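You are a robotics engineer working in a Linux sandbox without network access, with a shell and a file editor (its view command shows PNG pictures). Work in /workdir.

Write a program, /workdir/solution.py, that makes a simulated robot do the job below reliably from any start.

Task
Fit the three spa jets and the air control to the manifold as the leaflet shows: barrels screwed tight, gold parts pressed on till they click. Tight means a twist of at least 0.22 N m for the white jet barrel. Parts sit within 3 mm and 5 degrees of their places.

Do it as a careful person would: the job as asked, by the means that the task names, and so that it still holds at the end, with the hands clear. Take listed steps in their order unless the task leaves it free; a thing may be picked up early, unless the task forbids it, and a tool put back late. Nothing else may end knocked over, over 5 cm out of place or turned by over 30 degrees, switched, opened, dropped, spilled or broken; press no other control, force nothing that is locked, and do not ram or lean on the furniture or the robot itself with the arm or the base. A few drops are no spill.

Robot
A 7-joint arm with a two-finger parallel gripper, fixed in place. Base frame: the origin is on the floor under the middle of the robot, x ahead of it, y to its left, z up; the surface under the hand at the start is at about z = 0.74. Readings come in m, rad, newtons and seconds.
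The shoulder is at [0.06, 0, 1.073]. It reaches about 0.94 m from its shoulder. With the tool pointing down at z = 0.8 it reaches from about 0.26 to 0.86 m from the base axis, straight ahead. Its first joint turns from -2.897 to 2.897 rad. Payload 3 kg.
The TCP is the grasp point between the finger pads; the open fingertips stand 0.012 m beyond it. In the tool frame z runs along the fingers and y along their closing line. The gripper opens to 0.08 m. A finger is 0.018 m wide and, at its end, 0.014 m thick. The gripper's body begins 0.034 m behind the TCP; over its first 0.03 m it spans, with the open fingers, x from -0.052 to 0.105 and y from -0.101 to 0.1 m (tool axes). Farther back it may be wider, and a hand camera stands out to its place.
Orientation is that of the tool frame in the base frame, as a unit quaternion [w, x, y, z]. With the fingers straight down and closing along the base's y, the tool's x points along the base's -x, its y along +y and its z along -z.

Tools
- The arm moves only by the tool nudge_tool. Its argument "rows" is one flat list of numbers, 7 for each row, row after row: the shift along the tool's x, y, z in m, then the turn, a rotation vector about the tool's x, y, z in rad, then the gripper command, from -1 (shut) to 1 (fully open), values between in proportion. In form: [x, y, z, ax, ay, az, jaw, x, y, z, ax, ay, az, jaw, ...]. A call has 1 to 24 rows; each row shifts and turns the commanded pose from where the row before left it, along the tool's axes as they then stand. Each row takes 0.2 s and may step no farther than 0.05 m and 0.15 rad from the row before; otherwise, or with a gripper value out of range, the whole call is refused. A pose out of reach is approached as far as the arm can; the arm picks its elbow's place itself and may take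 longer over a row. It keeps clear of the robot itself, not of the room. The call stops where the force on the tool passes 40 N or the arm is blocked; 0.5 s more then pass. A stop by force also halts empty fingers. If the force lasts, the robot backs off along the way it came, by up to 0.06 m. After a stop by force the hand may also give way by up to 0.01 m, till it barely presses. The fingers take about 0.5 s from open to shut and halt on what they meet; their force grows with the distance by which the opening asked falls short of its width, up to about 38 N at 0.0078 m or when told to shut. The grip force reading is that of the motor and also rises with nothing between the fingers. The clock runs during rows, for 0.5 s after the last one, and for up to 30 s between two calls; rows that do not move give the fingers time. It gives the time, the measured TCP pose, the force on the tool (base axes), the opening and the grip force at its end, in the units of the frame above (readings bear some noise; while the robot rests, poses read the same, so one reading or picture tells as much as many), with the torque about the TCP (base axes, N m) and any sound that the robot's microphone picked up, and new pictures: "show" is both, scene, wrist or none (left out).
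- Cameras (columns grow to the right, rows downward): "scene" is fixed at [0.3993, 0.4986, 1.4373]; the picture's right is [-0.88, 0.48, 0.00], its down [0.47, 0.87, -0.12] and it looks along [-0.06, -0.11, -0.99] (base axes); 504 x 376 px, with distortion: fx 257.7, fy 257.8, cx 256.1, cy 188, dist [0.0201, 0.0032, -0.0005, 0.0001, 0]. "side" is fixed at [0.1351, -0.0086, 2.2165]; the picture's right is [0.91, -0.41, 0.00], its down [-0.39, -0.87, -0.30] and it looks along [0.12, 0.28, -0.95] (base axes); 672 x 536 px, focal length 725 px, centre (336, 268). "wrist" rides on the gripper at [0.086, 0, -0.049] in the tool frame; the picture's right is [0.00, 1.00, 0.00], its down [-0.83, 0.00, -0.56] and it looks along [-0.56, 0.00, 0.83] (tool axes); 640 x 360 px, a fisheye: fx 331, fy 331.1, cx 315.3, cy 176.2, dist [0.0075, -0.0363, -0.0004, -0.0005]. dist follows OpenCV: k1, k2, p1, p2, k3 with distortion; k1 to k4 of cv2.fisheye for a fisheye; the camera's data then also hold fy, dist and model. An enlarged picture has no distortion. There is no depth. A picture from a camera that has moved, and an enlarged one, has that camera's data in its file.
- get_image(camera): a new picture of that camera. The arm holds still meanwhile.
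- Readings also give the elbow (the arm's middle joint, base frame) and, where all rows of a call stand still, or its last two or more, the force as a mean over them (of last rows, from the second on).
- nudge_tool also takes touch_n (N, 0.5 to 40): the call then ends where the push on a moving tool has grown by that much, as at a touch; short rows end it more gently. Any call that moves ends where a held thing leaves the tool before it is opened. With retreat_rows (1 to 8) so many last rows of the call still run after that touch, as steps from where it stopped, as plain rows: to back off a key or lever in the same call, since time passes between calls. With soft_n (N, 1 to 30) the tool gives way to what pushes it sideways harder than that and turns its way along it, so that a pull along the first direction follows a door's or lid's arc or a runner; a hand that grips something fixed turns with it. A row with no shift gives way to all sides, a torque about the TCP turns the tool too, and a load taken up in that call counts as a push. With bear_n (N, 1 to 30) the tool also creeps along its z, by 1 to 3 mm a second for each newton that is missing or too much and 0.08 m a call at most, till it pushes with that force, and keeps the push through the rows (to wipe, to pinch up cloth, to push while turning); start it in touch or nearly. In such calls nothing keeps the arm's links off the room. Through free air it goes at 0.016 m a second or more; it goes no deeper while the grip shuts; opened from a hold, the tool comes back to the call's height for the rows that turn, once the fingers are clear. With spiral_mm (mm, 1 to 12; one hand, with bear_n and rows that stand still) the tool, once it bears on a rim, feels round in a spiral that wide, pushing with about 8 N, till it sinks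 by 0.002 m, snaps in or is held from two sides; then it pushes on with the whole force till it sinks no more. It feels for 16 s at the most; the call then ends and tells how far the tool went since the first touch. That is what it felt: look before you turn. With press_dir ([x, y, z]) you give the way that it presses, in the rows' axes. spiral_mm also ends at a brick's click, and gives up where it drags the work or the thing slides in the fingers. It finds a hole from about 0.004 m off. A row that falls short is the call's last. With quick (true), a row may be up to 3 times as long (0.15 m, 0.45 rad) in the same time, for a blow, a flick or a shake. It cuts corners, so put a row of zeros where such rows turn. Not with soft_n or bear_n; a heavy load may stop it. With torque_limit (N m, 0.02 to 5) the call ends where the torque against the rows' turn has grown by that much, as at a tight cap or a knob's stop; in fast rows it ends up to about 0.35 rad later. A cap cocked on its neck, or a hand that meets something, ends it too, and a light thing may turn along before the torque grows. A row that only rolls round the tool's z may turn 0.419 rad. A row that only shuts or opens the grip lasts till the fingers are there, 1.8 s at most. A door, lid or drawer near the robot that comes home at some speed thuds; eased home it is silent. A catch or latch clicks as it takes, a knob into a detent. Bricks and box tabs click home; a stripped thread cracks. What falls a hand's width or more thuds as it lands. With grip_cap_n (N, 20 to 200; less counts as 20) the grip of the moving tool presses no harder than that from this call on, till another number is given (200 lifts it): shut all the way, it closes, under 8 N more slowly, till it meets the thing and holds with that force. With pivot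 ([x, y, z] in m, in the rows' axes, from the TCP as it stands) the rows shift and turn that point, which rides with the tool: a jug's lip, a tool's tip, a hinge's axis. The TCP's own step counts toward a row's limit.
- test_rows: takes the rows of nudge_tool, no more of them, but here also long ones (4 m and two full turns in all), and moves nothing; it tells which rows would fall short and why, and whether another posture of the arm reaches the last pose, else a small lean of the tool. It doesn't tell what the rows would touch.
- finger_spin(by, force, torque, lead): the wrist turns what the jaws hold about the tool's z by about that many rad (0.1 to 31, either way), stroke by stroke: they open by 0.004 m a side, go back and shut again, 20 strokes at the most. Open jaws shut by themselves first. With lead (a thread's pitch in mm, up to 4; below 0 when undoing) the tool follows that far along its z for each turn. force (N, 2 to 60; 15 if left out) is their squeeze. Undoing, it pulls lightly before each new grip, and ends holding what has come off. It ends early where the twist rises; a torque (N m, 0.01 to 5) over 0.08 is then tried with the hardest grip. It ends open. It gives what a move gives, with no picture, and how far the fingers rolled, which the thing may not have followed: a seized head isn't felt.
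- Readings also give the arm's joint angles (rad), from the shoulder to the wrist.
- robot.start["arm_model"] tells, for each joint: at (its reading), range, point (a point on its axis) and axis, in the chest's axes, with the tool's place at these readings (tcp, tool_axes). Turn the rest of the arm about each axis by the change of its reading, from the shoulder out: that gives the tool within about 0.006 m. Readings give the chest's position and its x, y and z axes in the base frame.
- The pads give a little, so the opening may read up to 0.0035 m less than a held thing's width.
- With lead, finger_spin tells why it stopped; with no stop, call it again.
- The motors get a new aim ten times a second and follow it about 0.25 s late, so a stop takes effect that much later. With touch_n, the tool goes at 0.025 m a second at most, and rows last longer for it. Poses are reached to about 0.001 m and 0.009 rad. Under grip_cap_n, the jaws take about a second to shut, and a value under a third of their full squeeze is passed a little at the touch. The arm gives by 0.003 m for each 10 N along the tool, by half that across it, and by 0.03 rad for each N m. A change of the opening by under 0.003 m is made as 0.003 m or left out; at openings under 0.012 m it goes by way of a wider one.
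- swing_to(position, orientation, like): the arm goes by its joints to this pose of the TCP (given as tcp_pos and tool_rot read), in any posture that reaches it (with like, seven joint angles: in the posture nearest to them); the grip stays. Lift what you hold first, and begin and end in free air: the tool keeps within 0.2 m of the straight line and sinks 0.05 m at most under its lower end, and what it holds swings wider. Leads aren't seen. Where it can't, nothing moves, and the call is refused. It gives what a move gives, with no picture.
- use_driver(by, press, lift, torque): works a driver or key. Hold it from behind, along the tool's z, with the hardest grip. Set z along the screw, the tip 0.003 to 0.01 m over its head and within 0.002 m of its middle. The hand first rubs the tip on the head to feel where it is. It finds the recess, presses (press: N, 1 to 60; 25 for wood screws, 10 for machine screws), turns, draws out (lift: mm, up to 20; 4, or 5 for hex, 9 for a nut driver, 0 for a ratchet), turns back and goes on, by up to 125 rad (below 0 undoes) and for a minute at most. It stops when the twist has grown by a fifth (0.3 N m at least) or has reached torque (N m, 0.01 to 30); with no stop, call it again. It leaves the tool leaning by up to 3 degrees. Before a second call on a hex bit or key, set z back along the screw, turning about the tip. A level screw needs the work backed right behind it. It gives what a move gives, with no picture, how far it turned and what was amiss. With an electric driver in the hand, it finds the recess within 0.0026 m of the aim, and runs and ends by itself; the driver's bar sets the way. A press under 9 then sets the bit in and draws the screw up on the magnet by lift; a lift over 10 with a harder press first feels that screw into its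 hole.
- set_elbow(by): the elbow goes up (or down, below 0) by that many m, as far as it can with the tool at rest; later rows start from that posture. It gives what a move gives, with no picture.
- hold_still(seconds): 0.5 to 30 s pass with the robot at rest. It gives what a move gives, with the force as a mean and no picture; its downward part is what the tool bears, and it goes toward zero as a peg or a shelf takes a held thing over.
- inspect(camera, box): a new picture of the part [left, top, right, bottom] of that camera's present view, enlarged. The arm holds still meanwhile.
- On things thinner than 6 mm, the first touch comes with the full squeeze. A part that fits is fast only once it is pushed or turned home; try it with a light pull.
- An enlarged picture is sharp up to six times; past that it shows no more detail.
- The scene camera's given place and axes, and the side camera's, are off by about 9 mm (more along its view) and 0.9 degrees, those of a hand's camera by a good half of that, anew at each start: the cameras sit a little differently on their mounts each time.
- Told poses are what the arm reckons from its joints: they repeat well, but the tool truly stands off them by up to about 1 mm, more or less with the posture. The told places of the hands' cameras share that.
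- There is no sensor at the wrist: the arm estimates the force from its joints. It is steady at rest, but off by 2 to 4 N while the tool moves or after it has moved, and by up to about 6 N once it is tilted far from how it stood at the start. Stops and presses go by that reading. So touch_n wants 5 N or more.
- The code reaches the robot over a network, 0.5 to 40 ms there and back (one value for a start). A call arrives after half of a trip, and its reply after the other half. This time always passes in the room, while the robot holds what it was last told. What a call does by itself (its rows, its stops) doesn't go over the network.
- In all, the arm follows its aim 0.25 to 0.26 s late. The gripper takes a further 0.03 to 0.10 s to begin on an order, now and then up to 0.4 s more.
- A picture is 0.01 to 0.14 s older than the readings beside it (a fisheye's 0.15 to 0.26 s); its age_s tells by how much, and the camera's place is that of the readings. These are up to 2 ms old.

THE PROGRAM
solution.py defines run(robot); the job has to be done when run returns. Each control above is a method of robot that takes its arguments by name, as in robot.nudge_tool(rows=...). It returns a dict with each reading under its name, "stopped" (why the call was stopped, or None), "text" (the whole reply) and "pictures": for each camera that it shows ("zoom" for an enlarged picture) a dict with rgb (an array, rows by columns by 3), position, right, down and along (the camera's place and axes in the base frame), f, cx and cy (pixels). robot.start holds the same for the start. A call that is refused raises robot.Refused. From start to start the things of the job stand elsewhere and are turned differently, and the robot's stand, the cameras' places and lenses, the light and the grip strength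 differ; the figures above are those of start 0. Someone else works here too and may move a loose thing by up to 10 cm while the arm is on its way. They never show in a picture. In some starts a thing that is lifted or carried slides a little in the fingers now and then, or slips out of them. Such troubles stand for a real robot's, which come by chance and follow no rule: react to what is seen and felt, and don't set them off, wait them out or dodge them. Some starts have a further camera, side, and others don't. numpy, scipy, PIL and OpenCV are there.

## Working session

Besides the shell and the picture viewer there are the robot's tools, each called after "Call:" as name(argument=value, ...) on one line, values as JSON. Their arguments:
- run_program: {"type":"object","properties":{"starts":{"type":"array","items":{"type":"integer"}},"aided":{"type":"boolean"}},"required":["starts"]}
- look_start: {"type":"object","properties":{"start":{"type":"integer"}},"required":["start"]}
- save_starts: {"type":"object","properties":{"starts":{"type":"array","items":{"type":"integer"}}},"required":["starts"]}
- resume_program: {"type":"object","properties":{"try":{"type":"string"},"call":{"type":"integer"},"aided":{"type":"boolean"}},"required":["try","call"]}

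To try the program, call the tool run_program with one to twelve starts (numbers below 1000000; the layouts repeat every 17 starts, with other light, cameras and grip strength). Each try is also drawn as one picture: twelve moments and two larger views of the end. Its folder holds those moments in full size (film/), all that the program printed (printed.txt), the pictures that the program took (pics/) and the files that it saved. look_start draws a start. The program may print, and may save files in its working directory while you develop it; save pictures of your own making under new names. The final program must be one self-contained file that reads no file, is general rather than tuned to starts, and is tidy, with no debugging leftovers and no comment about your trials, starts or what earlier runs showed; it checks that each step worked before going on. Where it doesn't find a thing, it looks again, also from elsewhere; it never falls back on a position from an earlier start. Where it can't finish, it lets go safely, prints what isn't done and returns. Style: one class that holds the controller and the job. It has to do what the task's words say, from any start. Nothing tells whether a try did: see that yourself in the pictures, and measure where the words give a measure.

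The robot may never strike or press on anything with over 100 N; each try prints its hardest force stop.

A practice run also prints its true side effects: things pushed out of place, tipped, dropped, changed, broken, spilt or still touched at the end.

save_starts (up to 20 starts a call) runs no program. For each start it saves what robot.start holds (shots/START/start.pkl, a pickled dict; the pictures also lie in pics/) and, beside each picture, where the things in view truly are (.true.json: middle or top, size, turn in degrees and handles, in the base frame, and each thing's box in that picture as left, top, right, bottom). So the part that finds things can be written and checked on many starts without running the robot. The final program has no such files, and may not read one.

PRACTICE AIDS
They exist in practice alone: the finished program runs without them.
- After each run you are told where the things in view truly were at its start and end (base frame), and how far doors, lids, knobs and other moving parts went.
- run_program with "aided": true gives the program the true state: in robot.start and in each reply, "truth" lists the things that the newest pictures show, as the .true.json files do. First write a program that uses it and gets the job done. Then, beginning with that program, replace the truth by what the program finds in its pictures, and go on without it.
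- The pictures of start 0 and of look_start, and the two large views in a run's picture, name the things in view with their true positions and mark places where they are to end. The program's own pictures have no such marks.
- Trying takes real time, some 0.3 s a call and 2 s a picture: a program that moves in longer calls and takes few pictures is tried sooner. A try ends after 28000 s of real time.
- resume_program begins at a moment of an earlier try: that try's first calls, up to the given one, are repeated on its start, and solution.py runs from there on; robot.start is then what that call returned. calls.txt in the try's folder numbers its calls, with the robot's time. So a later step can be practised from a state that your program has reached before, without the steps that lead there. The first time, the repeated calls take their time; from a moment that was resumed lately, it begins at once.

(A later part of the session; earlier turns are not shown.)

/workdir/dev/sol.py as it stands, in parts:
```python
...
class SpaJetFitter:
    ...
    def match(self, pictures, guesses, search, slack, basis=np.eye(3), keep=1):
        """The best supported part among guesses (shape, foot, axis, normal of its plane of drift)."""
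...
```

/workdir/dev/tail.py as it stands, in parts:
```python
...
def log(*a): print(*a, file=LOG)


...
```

Call:
resume_program(try="025_start4", call=86, aided=true)

```text
start 4: the program ran to its end; ended at 476 s after 305 calls; force stops 0; side effects: none; picture: runs/026_start4/film.png
truly, at the start (base frame, m): black gasket middle [0.149, 0.538, 0.76], turned -42.0 degrees; blue nozzle middle [0.37, 0.588, 0.754], turned 64.0 degrees; silver ball spout middle [0.521, 0.127, 0.756], turned -97.0 degrees; black gasket middle [0.203, 0.598, 0.76], turned -42.0 degrees; blue nozzle middle [-0.109, 0.615, 0.754], turned 30.0 degrees; silver ball spout middle [0.606, 0.242, 0.756], turned 76.0 degrees; black gasket middle [0.257, 0.657, 0.76], turned -42.0 degrees; blue nozzle middle [0.108, 0.809, 0.754], turned -163.0 degrees; silver ball spout middle [0.741, 0.229, 0.756], turned 26.0 degrees; red air spool middle [0.536, 0.278, 0.76], turned -4.0 degrees; white jet barrel middle [-0.047, 0.653, 0.763], turned -25.0 degrees; gold face ring middle [0.414, 0.465, 0.752], turned 105.0 degrees; white jet barrel middle [0.077, 0.747, 0.763], turned -30.0 degrees; gold face ring middle [0.393, 0.247, 0.752], turned -90.0 degrees; white jet barrel middle [0.024, 0.572, 0.763], turned 179.0 degrees; gold face ring middle [0.656, 0.33, 0.752], turned -88.0 degrees
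truly, at the end (base frame, m): black gasket middle [0.32, 0.45, 0.804], turned -39.0 degrees; blue nozzle middle [0.37, 0.588, 0.754], turned 64.0 degrees; silver ball spout middle [0.521, 0.127, 0.756], turned -97.0 degrees; black gasket middle [0.38, 0.392, 0.804], turned -22.0 degrees; blue nozzle middle [-0.109, 0.615, 0.754], turned 30.0 degrees; silver ball spout middle [0.606, 0.242, 0.756], turned 76.0 degrees; black gasket middle [0.108, 0.724, 0.742], turned -84.0 degrees; blue nozzle middle [0.108, 0.809, 0.754], turned -163.0 degrees; silver ball spout middle [0.741, 0.229, 0.756], turned 26.0 degrees; red air spool middle [0.536, 0.278, 0.76], turned -4.0 degrees; white jet barrel middle [-0.047, 0.653, 0.763], turned -25.0 degrees; gold face ring middle [0.414, 0.465, 0.752], turned 105.0 degrees; white jet barrel middle [0.069, 0.754, 0.763], turned -26.0 degrees; gold face ring middle [0.393, 0.247, 0.752], turned -90.0 degrees; white jet barrel middle [0.024, 0.572, 0.763], turned 179.0 degrees; gold face ring middle [0.656, 0.33, 0.752], turned -88.0 degrees
```

```bash
cd /workdir; cut -c1-150 runs/026_start4/log.txt
```

```text
#88 t=139 things - [('gasket', [260, 658, 760])] + [('gasket', [251, 649, 760])]
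#90 t=142 up gasket s=0.66 d [0.3 0.6 0. ] ax [-0. -0.] true-off [-1.6  0.2 -0.2] tilt 0
#90 t=142 take gasket [251.1 649.3 758.9] s=0.81 yaw 0.96 pitch 0.00 room 3
#94 t=149 held [ 0.1 -0.   8.9] w=20.3
#99 t=156 set down [170.4 720.4 746.7] tilt 0 pitch -0.00
#101 t=161 things - [('gasket?', [170, 720, 747])] + [('gasket', [171, 720, 742])]
#115 t=178 0 ['8.0/36N ', '8.8/10N ', '9.1/6N ']
#127 t=190 1 ['8.0/35N ', '8.4/9N ', '8.8/6N ']
#139 t=203 2 ['8.0/35N ', '8.8/9N ', '9.1/5N ']
#151 t=216 3 ['8.0/35N ', '8.8/10N ', '9.1/5N ']
#163 t=229 4 ['7.7/35N ', '8.8/11N ', '9.1/6N ']
#175 t=242 5 ['7.7/35N ', '8.8/10N ', '9.1/6N ']
#187 t=255 6 ['8.0/35N ', '8.8/10N ', '8.8/5N ']
#199 t=267 7 ['8.0/35N ', '8.8/10N ', '9.1/5N ']
#211 t=280 8 ['8.0/35N ', '8.8/8N ', '8.8/6N ']
#223 t=293 9 ['8.0/35N ', '8.8/9N ', '9.1/5N ']
#235 t=306 10 ['8.0/36N ', '8.8/10N ', '9.1/6N ']
#247 t=320 11 ['8.0/35N ', '8.8/10N ', '8.8/6N ']
#259 t=333 12 ['8.0/35N ', '8.8/10N ', '8.8/6N ']
#271 t=346 13 ['8.0/35N ', '8.8/9N ', '8.8/6N ']
#283 t=359 14 ['8.0/34N ', '8.8/10N ', '9.1/6N ']
#295 t=372 15 ['8.0/35N ', '8.8/10N ', '9.1/5N ']
#307 t=385 16 ['8.0/34N ', '8.4/23N ', '8.4/21N ']
#319 t=398 17 ['8.0/35N ', '8.8/10N ', '9.1/5N ']
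#331 t=411 18 ['8.0/35N ', '8.8/10N ', '9.1/6N ']
#343 t=424 19 ['8.0/35N ', '8.8/10N ', '9.1/6N ']
#355 t=437 20 ['8.0/35N ', '8.8/9N ', '8.8/5N ']
#367 t=451 21 ['8.0/35N ', '8.8/9N ', '9.1/6N ']
#379 t=464 22 ['8.0/35N ', '8.8/10N ', '9.1/5N ']
#391 t=476 23 ['8.0/35N ', '8.8/10N ', '9.1/5N ']
```

```bash
cd /workdir; python3 - <<'E'
import re,glob,numpy as np,collections
D=collections.defaultdict(list)
for f in sorted(glob.glob('runs/025*/log.txt')):
    for l in open(f):
        m=re.match(r'#(\d+) t=\d+ (hand|port) (\w+) s=([\d.]+) d \[(.*?)\] ax \[(.*?)\]',l)
        if m: D[m[2],m[3]].append((f[9:16],int(m[1]),float(m[4]),*map(float,m[5].split()),*map(float,m[6].split())))
for k,v in sorted(D.items()):
    a=np.array([x[2:] for x in v]); med=np.median(a,0)
    print(k,len(v),'s min %.2f med %.2f'%(a[:,0].min(),med[0]),'med',med[1:].round(1))
    if k[0]=='hand' or k[1]!='barrel':
      for x,r in zip(v,a):
        if np.abs(r[1:4]-med[1:4]).max()>1.3 or np.abs(r[4:]-med[4:]).max()>2.5: print('    ',x)
E
grep -h "spiral\|'touch_n': 17" runs/025*/log.txt | cut -c1-200; grep -h "set down" runs/025*/log.txt | grep -v "tilt 0 pitch -\?0.0" ; grep -h "fingers rolled" runs/025*/log.txt | grep -o "rolled: [0-9.]*" | grep -v 12.0 | tr '\n' ' '
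```

```text
('hand', 'barrel') 17 s min 0.82 med 0.90 med [  0.7   0.    0.1 -13.3   0. ]
     ('start6/', 161, 0.95, 2.0, 0.0, -0.6, -8.5, -0.0)
('hand', 'cap') 5 s min 0.88 med 0.89 med [  1.1   0.   -0.4 -13.6   0. ]
('hand', 'gasket') 18 s min 0.70 med 0.72 med [  2.4   0.6  -0.1 -13.   -0.8]
('hand', 'nozzle') 16 s min 0.81 med 0.88 med [  3.6   0.    0.2 -13.6   0. ]
     ('start12', 144, 0.81, 4.0, -0.0, 1.7, -9.9, 0.0)
('hand', 'ring') 18 s min 0.52 med 0.89 med [  0.7   0.   -0.3 -13.5   0. ]
     ('start2/', 290, 0.52, 0.6, -0.1, -1.6, -26.2, 0.1)
     ('start2/', 290, 0.85, 8.9, 0.7, 5.5, -93.1, 0.1)
('hand', 'spool') 5 s min 0.84 med 0.90 med [  2.2   0.    0.  -13.5   0. ]
('hand', 'spout') 16 s min 0.83 med 0.90 med [  5.2   0.1   0.4 -13.7  -0.1]
     ('start6/', 266, 0.83, 5.6, 0.4, 1.9, -11.4, -0.2)
('port', 'barrel') 40 s min 0.45 med 0.91 med [-0.2  0.2  6.7  0.2 -0.3]
('port', 'gasket') 19 s min 0.36 med 0.85 med [ 0.   0.1  0.7 -0.1  0.1]
     ('start4/', 114, 0.36, -0.8, 0.7, -3.8, 0.9, -1.1)
     ('start4/', 116, 0.47, 0.9, 0.9, 12.9, -0.2, 0.2)
('port', 'nozzle') 15 s min 0.96 med 0.99 med [ 0.4  0.3  0.6 -0.1  0. ]
('port', 'spool') 5 s min 0.93 med 0.94 med [ 0.4  0.3  0.1  0.1 -0.2]
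('port', 'spout') 15 s min 0.95 med 0.97 med [ 0.   0.2  0.3  0.1 -0.2]
   #335 nudge_tool {'touch_n': 17} ['stopped in row 4: TOUCH'] F [-2.6, -3.7, 2.3] z 864.2
   #336 nudge_tool {'bear_n': 12, 'spiral_mm': 4} ['the tool went since the first touch: [-0.0003, -0.0011, 0.0005]', 'stopped in row 4: it sank and bears again, or is held from two sides'] F [0.0, -1
   #274 nudge_tool {'touch_n': 17} ['stopped in row 3: TOUCH'] F [-0.9, 0.1, 0.6] z 887.6
   #275 nudge_tool {'bear_n': 12, 'spiral_mm': 4} ['the tool went since the first touch: [0.0014, -0.0062, 0.002]'] F [4.8, 7.2, 8.0] z 884.8
#148 t=233 set down [192.2 690.6 755.1] tilt 0 pitch 0.62
#296 t=720 set down [330.6 260.  757.6] tilt 9 pitch -0.55
#217 t=508 set down [246.2 715.4 763.5] tilt 1 pitch -0.50
#165 t=264 set down [495.3 380.1 764.5] tilt 0 pitch 0.74
#270 t=680 set down [ 645.5 -430.1  757.9] tilt 0 pitch 0.50
rolled: 6.842 rolled: 6.912 rolled: 6.493 rolled: 7.016 rolled: 6.824 rolled: 6.912 rolled: 6.65 rolled: 6.493 rolled: 6.318 rolled: 6.824 rolled: 6.842 rolled: 6.667 rolled: 7.208 rolled: 6.667 rolled: 6.493 
```

```bash
cd /workdir && wc -l dev/sol.py dev/tail.py && cat dev/mk.sh && sed -n 1,420p dev/sol.py
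```

```text
 1478 dev/sol.py
  120 dev/tail.py
 1598 total
#!/bin/bash
cd /workdir; cat dev/sol.py dev/tail.py $1 > solution.py; python3 -m py_compile solution.py; python3 -m pyflakes solution.py 2>/dev/null
"""Fits three spa jets and the air control to the manifold, guided by the wrist camera.

A pose is the array [x, y, z, yaw, pitch] of the TCP. At pitch 0 the fingers point down and the
wrist camera looks toward the yaw; a positive pitch raises the camera's side of the hand.
"""
from itertools import product
from types import SimpleNamespace as Record

import cv2
import numpy as np
from scipy.optimize import least_squares
from scipy.spatial.transform import Rotation

MM = 0.001
UP = np.array([0.0, 0.0, 1.0])

# Half sections in mm, as (radius, height over the foot, 1 where the edge shows as a crease).
SECTIONS = {
    "port": [(10.5, 0, 0), (15.05, 0, 1), (15.05, 18.6, 0), (14.1, 20.1, 1), (11.5, 20.1, 1),
             (10.5, 19.1, 1)],
    "gasket": [(15.5, 0, 0), (23, 0, 0), (23, 4, 1), (15.5, 4, 1)],
    "nozzle": [(4, 0, 1), (9.3, 0, 1), (10, 0.7, 0), (10, 11.7, 0), (13.5, 11.7, 0),
               (13.5, 14.7, 1), (7.5, 16.2, 0), (7.25, 28.8, 1), (4, 28.8, 1)],
    "barrel": [(15.5, 0, 1), (22.5, 0, 1), (22.5, 33.5, 0), (22.1, 35.4, 1), (19.1, 35.4, 0),
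               (19.1, 44.6, 0), (18.1, 45.7, 1), (11.5, 45.7, 0), (10.5, 44.6, 1),
               (10.5, 33.7, 0), (15.5, 33.7, 0)],
    "spout": [(5.45, 0, 1), (8.8, 0, 1), (10, 1.2, 0), (10, 7, 0), (13.1, 8.1, 0), (14, 14.6, 0),
              (12.6, 19, 0), (7.5, 25.1, 0), (7.5, 33.1, 1), (5.45, 33.1, 1)],
    "ring": [(20.5, 0, 1), (28.6, 0, 1), (28.6, 13, 0), (26.1, 21.6, 1), (13.2, 25.4, 1),
             (13.3, 22.2, 0), (19.5, 10, 0)],
    "spool": [(0, 0, 0), (9.3, 0, 1), (10, 0.8, 0), (10, 15.5, 0), (14, 15.5, 0), (14, 27.2, 1),
              (4, 27.2, 0), (4, 39, 0), (3, 40, 1), (0, 40, 0)],
    "cap": [(4.5, 0, 1), (18, 0, 1), (20.1, 2.5, 0), (20.1, 14.5, 0), (17.1, 22, 1), (0, 23, 0),
            (0, 13, 0), (4.5, 13, 0)],
}
# Per part: its colour, then in mm: the width gripped, the TCP's height over the foot in that
# grip, the height of the widest place, and the foot's height over the plate when it is home.
PARTS = {
    "gasket": ("black", 46, 3, 2, 0),
    "nozzle": ("blue", 15, 29.5, 13, 8.2),
    "barrel": ("pale", 45, 28, 22, 4),
    "spout": ("pale", 15, 37.5, 14.6, 42),
    "ring": ("gold", 57, 14.5, 7, 40),
    "spool": ("red", 28, 29.5, 21, 4.6),
    "cap": ("gold", 40, 15, 8, 32),
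}
JETS, AIR = (1, 2, 3), 0
STEPS = [(kind, port) for kind in ("gasket", "nozzle", "barrel", "spout", "ring") for port in JETS]
STEPS += [("spool", AIR), ("cap", AIR)]

TABLE_GUESS = 0.74
PLATE_HEIGHT, PLATE_HALF, PORT_PITCH = 0.062, (0.168, 0.046), 0.082
PEG_HEIGHT, PEG_PITCH = 0.018, 0.08
LEAFLET_HALF, LEAFLET_DEPTH, LEAFLET_HEIGHT, LEAFLET_LEAN = 0.213, 0.195, 0.29, 0.577
THREAD_PITCH, THREAD_TRAVEL, TIGHT = 2.0, 0.006, 0.32
# A gasket's width when squashed; its wall's width between flat pads, and that grip's way off its middle.
GASKET_SQUASHED, WALL_WIDTH, WALL_OFFSET = 0.022, 0.0104, 0.0178
# The share of a part's edges that must show: on the table, and in the fingers or on a port.
SURE, SEATED = 0.55, 0.62
ATTEMPTS = 10
# How freely a part may shift (m) along and turn (rad) about three axes to meet a picture's edges.
UPRIGHT = (0.01, 0.01, 1e-5, 1e-5, 1e-5, 1e-5)
STANDING = (0.01, 0.01, 0.001, 1e-5, 1e-5, 1e-5)
LOOSE = (0.01, 0.01, 0.005, 0.2, 0.2, 0.2)
IN_HAND = (0.002, 0.0005, 0.004, 0.01, 0.1, 1e-5)
ON_PORT = (0.0007, 0.0007, 0.01, 0.03, 0.03, 1e-5)
FITTING_LEAN, SETTING_PITCH = 0.42, (-0.5, 0.88)

# The hand in tool axes, as boxes (x0, x1, y0, y1, z0, z1) in mm; a finger's y is from its pad.
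FINGER = [(-9, 9, 0, 14, -2, 12), (-10, 10, 0, 20, -12, -2), (-11, 11, 0, 26, -34, -12)]
BODY = [(-21, 21, -101, 101, -45, -34), (-30, 30, -101, 101, -100, -45),
        (-52, -30, -32, 32, -81, -45), (30, 73, -14, 14, -83, -58), (73, 108, -14, 14, -83, -50),
        (-48, 48, -48, 48, -230, -100)]
SHOULDER = np.array([0.06, 0.0, 1.073])
ARM_SPAN, NEAREST = 0.712, 0.29
YAW_RANGE = 3.25
VIEW_LIMIT = 0.3


class Setback(Exception):
    """An attempt went wrong in a way that a new attempt may mend."""


class Unfinished(Exception):
    """The job can't go on."""


class SpaJetFitter:
    """The controller and the job."""

    def __init__(self, robot):
        self.robot = robot
        self.heard = ""
        self.take_reading(robot.start)
        self.aim = self.pose[:3], self.rot
        self.opening = 0.08
        self.held = None
        wrist = robot.start["pictures"]["wrist"]
        axes = np.array([wrist["right"], wrist["down"], wrist["along"]]).T
        self.lens = Record(axes=self.rot.T @ axes, f=wrist["f"], size=wrist["rgb"].shape[1::-1],
                           centre=np.array([wrist["cx"], wrist["cy"]]))
        self.mount = np.r_[(wrist["position"] - self.pose[:3]) @ axes, 0, 0, 0]
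        self.finger, self.body = self.box_points(FINGER), self.box_points(BODY)
        self.shapes = {kind: self.make_shape(kind) for kind in SECTIONS}
        self.table = TABLE_GUESS
        self.heading = 0.0
        self.ports = self.leaflet = self.strip = self.table_edge = None
        self.table_hue = self.white_hue = None
        self.things, self.fitted = [], []
        self.astray = None  # where a part was last felt before it went its own way
        self.focus = None  # round where the next part is looked for
        self.snags = []  # the places of parts that gave trouble in this step
        self.upset = set()  # the kinds of which a part may not be upright

    # ---------------------------------------------------------------- geometry

    @staticmethod
    def unit(vector):
        return vector / (np.linalg.norm(vector, axis=-1, keepdims=True) + 1e-12)

    @staticmethod
    def level(angle):
        """The horizontal unit vector at this heading."""
        return np.array([np.cos(angle), np.sin(angle), 0.0])

    @staticmethod
    def orient(yaw, pitch):
        c, s, cp, sp = np.cos(yaw), np.sin(yaw), np.cos(pitch), np.sin(pitch)
        return np.array([[-c * cp, -s, -c * sp], [-s * cp, c, -s * sp], [sp, 0, -cp]])

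    @staticmethod
    def wrap(angle, near):
        """The same angle, counted within half a turn of another."""
        return near + (angle - near + np.pi) % (2 * np.pi) - np.pi

    @staticmethod
    def azimuth(point):
        return np.arctan2(point[1], point[0] - SHOULDER[0])

    @staticmethod
    def box_points(boxes):
        """Points spread over the faces of these boxes."""
        clouds = []
        for box in boxes:
            low, high = np.array(box[::2]), np.array(box[1::2])
            step = 10 if high[2] > -60 else 24
            ticks = [np.linspace(a, b, int(np.ceil((b - a) / step)) + 1) for a, b in zip(low, high)]
            cloud = np.array(list(product(*ticks)))
            clouds.append(cloud[((cloud == low) | (cloud == high)).any(1)])
        return np.vstack(clouds) * MM

    def frame(self, axis):
        """Three rows of a frame whose last row is this axis."""
        side = self.unit(np.cross(np.eye(3)[np.abs(axis).argmin()], axis))
        return np.array([side, np.cross(axis, side), axis])

    @staticmethod
    def raster(layers):
        """A map, in cells of 0.1 mm, of the inside of sections given as (kind, lift in m)."""
        solid = np.zeros((700, 400), np.uint8)
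        for kind, lift in layers:
            section = np.array(SECTIONS[kind])[:, :2] + [0, 5 + lift / MM]
            cv2.fillPoly(solid, [np.round(section * 10).astype(np.int32)], 1)
        solid[[0, -1]] = 0
        return cv2.erode(solid, np.ones((5, 5), np.uint8))

    def make_shape(self, kind):
        section = np.array(SECTIONS[kind], float)
        shape = Record(kind=kind, section=section[:, :2] * MM, crease=section[:, 2] > 0,
                       solid=self.raster([(kind, 0)]))
        shape.radius, shape.height = shape.section.max(0)
        if kind in PARTS:
            shape.colour = PARTS[kind][0]
            shape.width, shape.grip, shape.waist, shape.seat = np.array(PARTS[kind][1:]) * MM
        return shape

    @staticmethod
    def underside(shape, axis):
        """How far a part with this axis reaches below the middle of its foot."""
        radius, height = shape.section.T
        return np.max(radius * np.hypot(*axis[:2]) - height * axis[2])

    def rest_tilts(self, shape):
        """The tilts at which a part can lie still on a level surface."""
        both = np.vstack([shape.section, shape.section * [-1, 1]]).astype(np.float32)
        hull = cv2.convexHull(both)[:, 0]
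        sides = np.roll(hull, -1, 0) - hull
        middle = np.array([0, 0.48 * shape.height])
        share = ((middle - hull) * sides).sum(1) / (sides ** 2).sum(1)
        tilts = np.abs(np.arctan2(sides[:, 1], sides[:, 0]))
        long = np.linalg.norm(sides, axis=1) > 3.5 * MM
        return np.unique(np.round(tilts[long & (np.abs(share - 0.5) < 1.0)], 3))

    def manifold_point(self, along, ahead=0.0, height=0.0):
        """A point by its way toward the jets' end, toward the labels' side and over the table."""
        middle = np.r_[self.ports.mean(0)[:2], self.table + height]
        return middle + along * self.level(self.heading) + ahead * self.level(self.heading + np.pi / 2)

    # ---------------------------------------------------------------- clearance

    def stack_blocks(self):
        """The ports and what is fitted to them, as blocks.

        A block is a rounded upright box: (x, y, heading, half length, half width, rounding, top).
        """
        return [(*self.ports[port, :2], 0, 0, 0, shape.radius, self.ports[port, 2] + seat + shape.height)
                for port in range(4) for shape, seat in self.stack(port)]

    def manifold_blocks(self):
        middle = (*self.ports.mean(0)[:2], self.heading)
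        return [(*middle, *PLATE_HALF, 0, self.ports[0, 2]),
                (*middle, PLATE_HALF[0] + 0.03, 0.014, 0, self.table + 0.012)]

    def leaflet_blocks(self):
        """The leaning leaflet and its stand, as a flight of steps."""
        if self.leaflet is None:
            return []
        foot, heading = self.leaflet
        heights = np.linspace(0, LEAFLET_HEIGHT, 16)
        blocks = []
        for low, high in zip(heights, heights[1:]):
            front = low * LEAFLET_LEAN
            middle = foot + (front + LEAFLET_DEPTH) / 2 * self.level(heading - np.pi / 2)
            blocks.append((*middle[:2], heading, LEAFLET_HALF, (LEAFLET_DEPTH - front) / 2, 0.006,
                           self.table + high))
        return blocks

    def obstacles(self, without=None):
        """All that the hand must keep off; until the table is mapped, all below the leaflet's top."""
        if self.table_edge is None:
            return np.array([(0, 0, 0, 2, 2, 0, self.table + LEAFLET_HEIGHT)])
        blocks = self.stack_blocks() + self.manifold_blocks() + self.leaflet_blocks()
        if self.strip is not None:
            middle, heading = self.strip
            blocks.append((*middle[:2], heading, 0.112, 0.032, 0, self.table + 0.008))
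            blocks += [(*peg[:2], 0, 0, 0, 0.019, peg[2] + 0.005) for peg in self.pegs()]
        for thing in self.things:
            if thing is not without:
                shape = thing.shape
                spread = shape.radius if thing.sure and thing.axis[2] > 0.99 else (
                    np.hypot(shape.radius, shape.height / 2) + (0 if thing.sure else 0.004))
                top = thing.foot[2] + self.underside(shape, -thing.axis)
                blocks.append((*self.middle(thing)[:2], 0, 0, 0, spread, top))
        return np.array(blocks)

    @staticmethod
    def middle(thing):
        return thing.foot + thing.axis * thing.shape.height / 2

    @staticmethod
    def gaps(points, blocks):
        """The horizontal distance from each point to each block."""
        dx, dy = points[:, :1] - blocks[:, 0], points[:, 1:2] - blocks[:, 1]
        c, s = np.cos(blocks[:, 2]), np.sin(blocks[:, 2])
        return np.hypot(np.maximum(np.abs(dx * c + dy * s) - blocks[:, 3], 0),
                        np.maximum(np.abs(dy * c - dx * s) - blocks[:, 4], 0)) - blocks[:, 5]

    def wrist(self, pose):
        """Where the arm's wrist joint stands for this pose."""
        along = self.orient(*pose[3:])[:, 2]
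        inward = -self.level(self.azimuth(pose))
        return pose[:3] - 0.207 * along + 0.088 * self.unit(inward - along * (inward @ along))

    def overreach(self, pose):
        return np.linalg.norm(self.wrist(pose) - SHOULDER) - ARM_SPAN

    def reachable(self, pose):
        return (self.overreach(pose) < 0 and np.hypot(*pose[:2]) > NEAREST
                and abs(pose[3] - self.azimuth(pose)) < YAW_RANGE)

    def within_reach(self, pose):
        """The pose, drawn in or pushed out as far as the arm needs."""
        outward = max(NEAREST + 0.01 - np.hypot(*pose[:2]), 0) - 1.2 * max(self.overreach(pose), 0)
        return pose + np.r_[outward * self.level(self.azimuth(pose)), 0, 0]

    def hand(self, pose, opening):
        """Points on the hand, the wrist and the forearm at this pose."""
        finger = self.finger + [0, opening / 2, 0]
        points = np.vstack([finger, finger * [1, -1, 1], self.body]) @ self.orient(*pose[3:]).T
        ball = 0.068 * self.unit(np.array(list(product((-1.0, 0, 1), (-1, 0, 1), (-1, 0)))))
        wrist = self.wrist(pose)
        return np.vstack([points + pose[:3]] + [ball + wrist + share * (SHOULDER - wrist)
                                                for share in (0, 0.1, 0.2, 0.3)])

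    def clearance(self, pose, opening, blocks):
        """The hand's least distance from the blocks; room overhead counts threefold."""
        points = self.hand(pose, opening)
        if min(points[:, 2].min(), points[2 * len(self.finger):, 2].min() - 0.004) < self.table + 0.5 * MM:
            return -1.0
        blocks = blocks[self.gaps(points[::7], blocks).min(0) < 0.12]
        points = points[points[:, 2] < blocks[:, 6].max(initial=0) + 0.02]
        over = 3 * (points[:, 2:] - blocks[:, 6])
        return np.maximum(self.gaps(points, blocks), over).min(initial=0.06)

    def safe_height(self, pose, blocks, margin):
        """The least TCP height at this place that keeps the hand and its load clear."""
        points = self.hand(pose, self.opening)
        if self.held is not None:
            rot, shape = self.orient(*pose[3:]), self.held.shape
            turn = np.linspace(0, 2 * np.pi, 16, endpoint=False)
            load = np.vstack([np.c_[r * np.cos(turn), r * np.sin(turn), np.full(16, z)]
                              for r, z in shape.section]) @ self.frame(rot @ self.held.axis)
            points = np.vstack([points, load + pose[:3] + rot @ self.held.foot])
        blocks = blocks[self.gaps(points[::7], blocks).min(0) < 0.12]
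        tops = np.where(self.gaps(points, blocks) < margin, blocks[:, 6], 0).max(1, initial=self.table)
        return pose[2] + (tops - points[:, 2]).max() + margin

    # ---------------------------------------------------------------- motion

    def take_reading(self, reply):
        w, x, y, z = reply["tool_rot"]
        self.rot = Rotation.from_quat([x, y, z, w]).as_matrix()
        position = np.array(reply["tcp_pos"])
        yaw = self.wrap(np.arctan2(-self.rot[0, 1], self.rot[1, 1]),
                        self.azimuth(position) - reply["joint angles"][6])
        self.pose = np.r_[position, yaw, np.arctan2(self.rot[2, 0], -self.rot[2, 2])]
        self.width = reply["grip_width"]
        self.heard += " ".join(line for line in reply["text"].splitlines() if line.startswith("heard"))
        return reply

    def rows(self, legs, speed):
        """The rows that lead from the commanded pose along each leg, a pose or a chain of poses."""
        (position, rot), jaw = self.aim, self.opening / 0.04 - 1
        last = np.r_[position, self.pose[3:]]
        skew = Rotation.from_matrix(rot.T @ self.orient(*last[3:])).as_rotvec()
        count = int(np.linalg.norm(skew) / 0.13 + 0.88)
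        rows = [[0, 0, 0, *skew / count, jaw] for _ in range(count)]
        rot = self.orient(*last[3:]) if count else rot
        for leg in legs:
            chain = np.vstack([last, leg])
            steps = np.diff(chain, axis=0)
            ticks = np.r_[0, np.cumsum(np.maximum(np.linalg.norm(steps[:, :3], axis=1) / (0.2 * speed),
                                                  np.linalg.norm(steps[:, 3:], axis=1) / 0.13) + 1e-9)]
            for tick in np.linspace(0, ticks[-1], int(ticks[-1]) + 2)[1:]:
                last = np.array([np.interp(tick, ticks, column) for column in chain.T])
                turned = self.orient(*last[3:])
                rows.append([*(last[:3] - position) @ rot, *Rotation.from_matrix(rot.T @ turned).as_rotvec(), jaw])
                position, rot = last[:3], turned
        return rows

    def send(self, rows, **options):
        """Runs rows; tells why they were stopped, if they were."""
        for first in range(0, len(rows), 24):
            reply = self.take_reading(
                self.robot.nudge_tool(rows=np.ravel(rows[first:first + 24]).tolist(), **options))
            if reply["stopped"] or "short" in reply["text"]:
                self.aim = self.pose[:3], self.rot
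                stopped = reply["stopped"] or "a row fell short"
                if "left the tool" in stopped:
                    self.take_reading(self.robot.hold_still(seconds=0.5))
                self.check_grip()
                return stopped
            self.check_grip()
        return None

    def check_grip(self):
        if self.held is not None and self.width < 0.003:
            kind, self.held, self.astray = self.held.shape.kind, None, self.pose[:3].copy()
            raise Setback(f"the {kind} slipped out of the fingers")

    def still(self, count=1):
        return [[0, 0, 0, 0, 0, 0, self.opening / 0.04 - 1]] * count

    def move(self, *legs, speed=0.24, **options):
        """Follows the legs; tells whether the hand arrived."""
        stopped = self.send(self.rows(legs, speed) + self.still(0 if options else 2), **options)
        goal = np.atleast_2d(legs[-1])[-1]
        rot = self.orient(*goal[3:])
        miss, twist = self.pose[:3] - goal[:3], Rotation.from_matrix(self.rot @ rot.T).as_rotvec()
        arrived = not stopped and np.linalg.norm(miss) < 4 * MM and np.linalg.norm(twist) < 0.04
        self.aim = self.pose[:3], self.rot
        if arrived:
            self.aim = goal[:3] + 0.3 * miss, Rotation.from_rotvec(0.3 * twist).as_matrix() @ rot
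        return arrived

    def set_opening(self, opening):
        self.opening = float(np.clip(opening, 0, 0.08))
        self.send(self.still())

    @staticmethod
    def raised(pose, by):
        return pose + [0, 0, by, 0, 0]

    def over(self, floor, pose):
        """The pose, raised if the fingertips would come within a millimetre of this height."""
        tips = pose[2] - 0.012 * np.cos(pose[4]) - 0.009 * abs(np.sin(pose[4]))
        return self.raised(pose, max(floor + MM - tips, 0))

    def route(self, goal, margin):
        """The lowest short way to the goal, as legs: straight up, across, straight down."""
        blocks = self.obstacles()
        start, best = self.pose, None
        for detour in (0.0, 0.08, 0.16):
            length = np.linalg.norm((goal - start)[:2])
            count = int(max(length / 0.02, np.linalg.norm((goal - start)[3:]) / 0.12)) + 2
            share = np.linspace(0, 1, count)[:, None]
            way = start + share * (goal - start)
            way[:, :3] += detour * np.minimum(4 * np.minimum(share, 1 - share), 1) * self.level(
                self.heading + np.pi / 2)
            way[:, 2] = min(start[2], goal[2])
            way[1:-1] = np.array([self.within_reach(pose) for pose in way])[1:-1]
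            need = np.array([max(self.safe_height(pose, blocks, margin), pose[2]) for pose in way])
            need[[0, -1]] = np.maximum(need[[0, -1]], [start[2], goal[2]])
            run = np.r_[0, np.cumsum(np.maximum(np.linalg.norm(np.diff(way[:, :2], axis=0), axis=1),
                                                0.15 * np.linalg.norm(np.diff(way[:, 3:], axis=0), axis=1)))]
            way[:, 2] = (need - 1.2 * np.abs(run - run[:, None])).max(1)
            excess = way[:, 2].max() - max(start[2], goal[2])
            cost = run[-1] + 4 * excess
            if best is None or cost < best[0]:
                best = cost, way
            if excess < 0.05:
                break
        return best[1][0], best[1], goal

    def travel(self, goal):
        for margin in (0.02, 0.03, 0.05, 0.07):
            if self.move(*self.route(goal, margin), speed=0.24 if self.held is None else 0.15):
                return
        raise Setback("the hand didn't get to its place")
```

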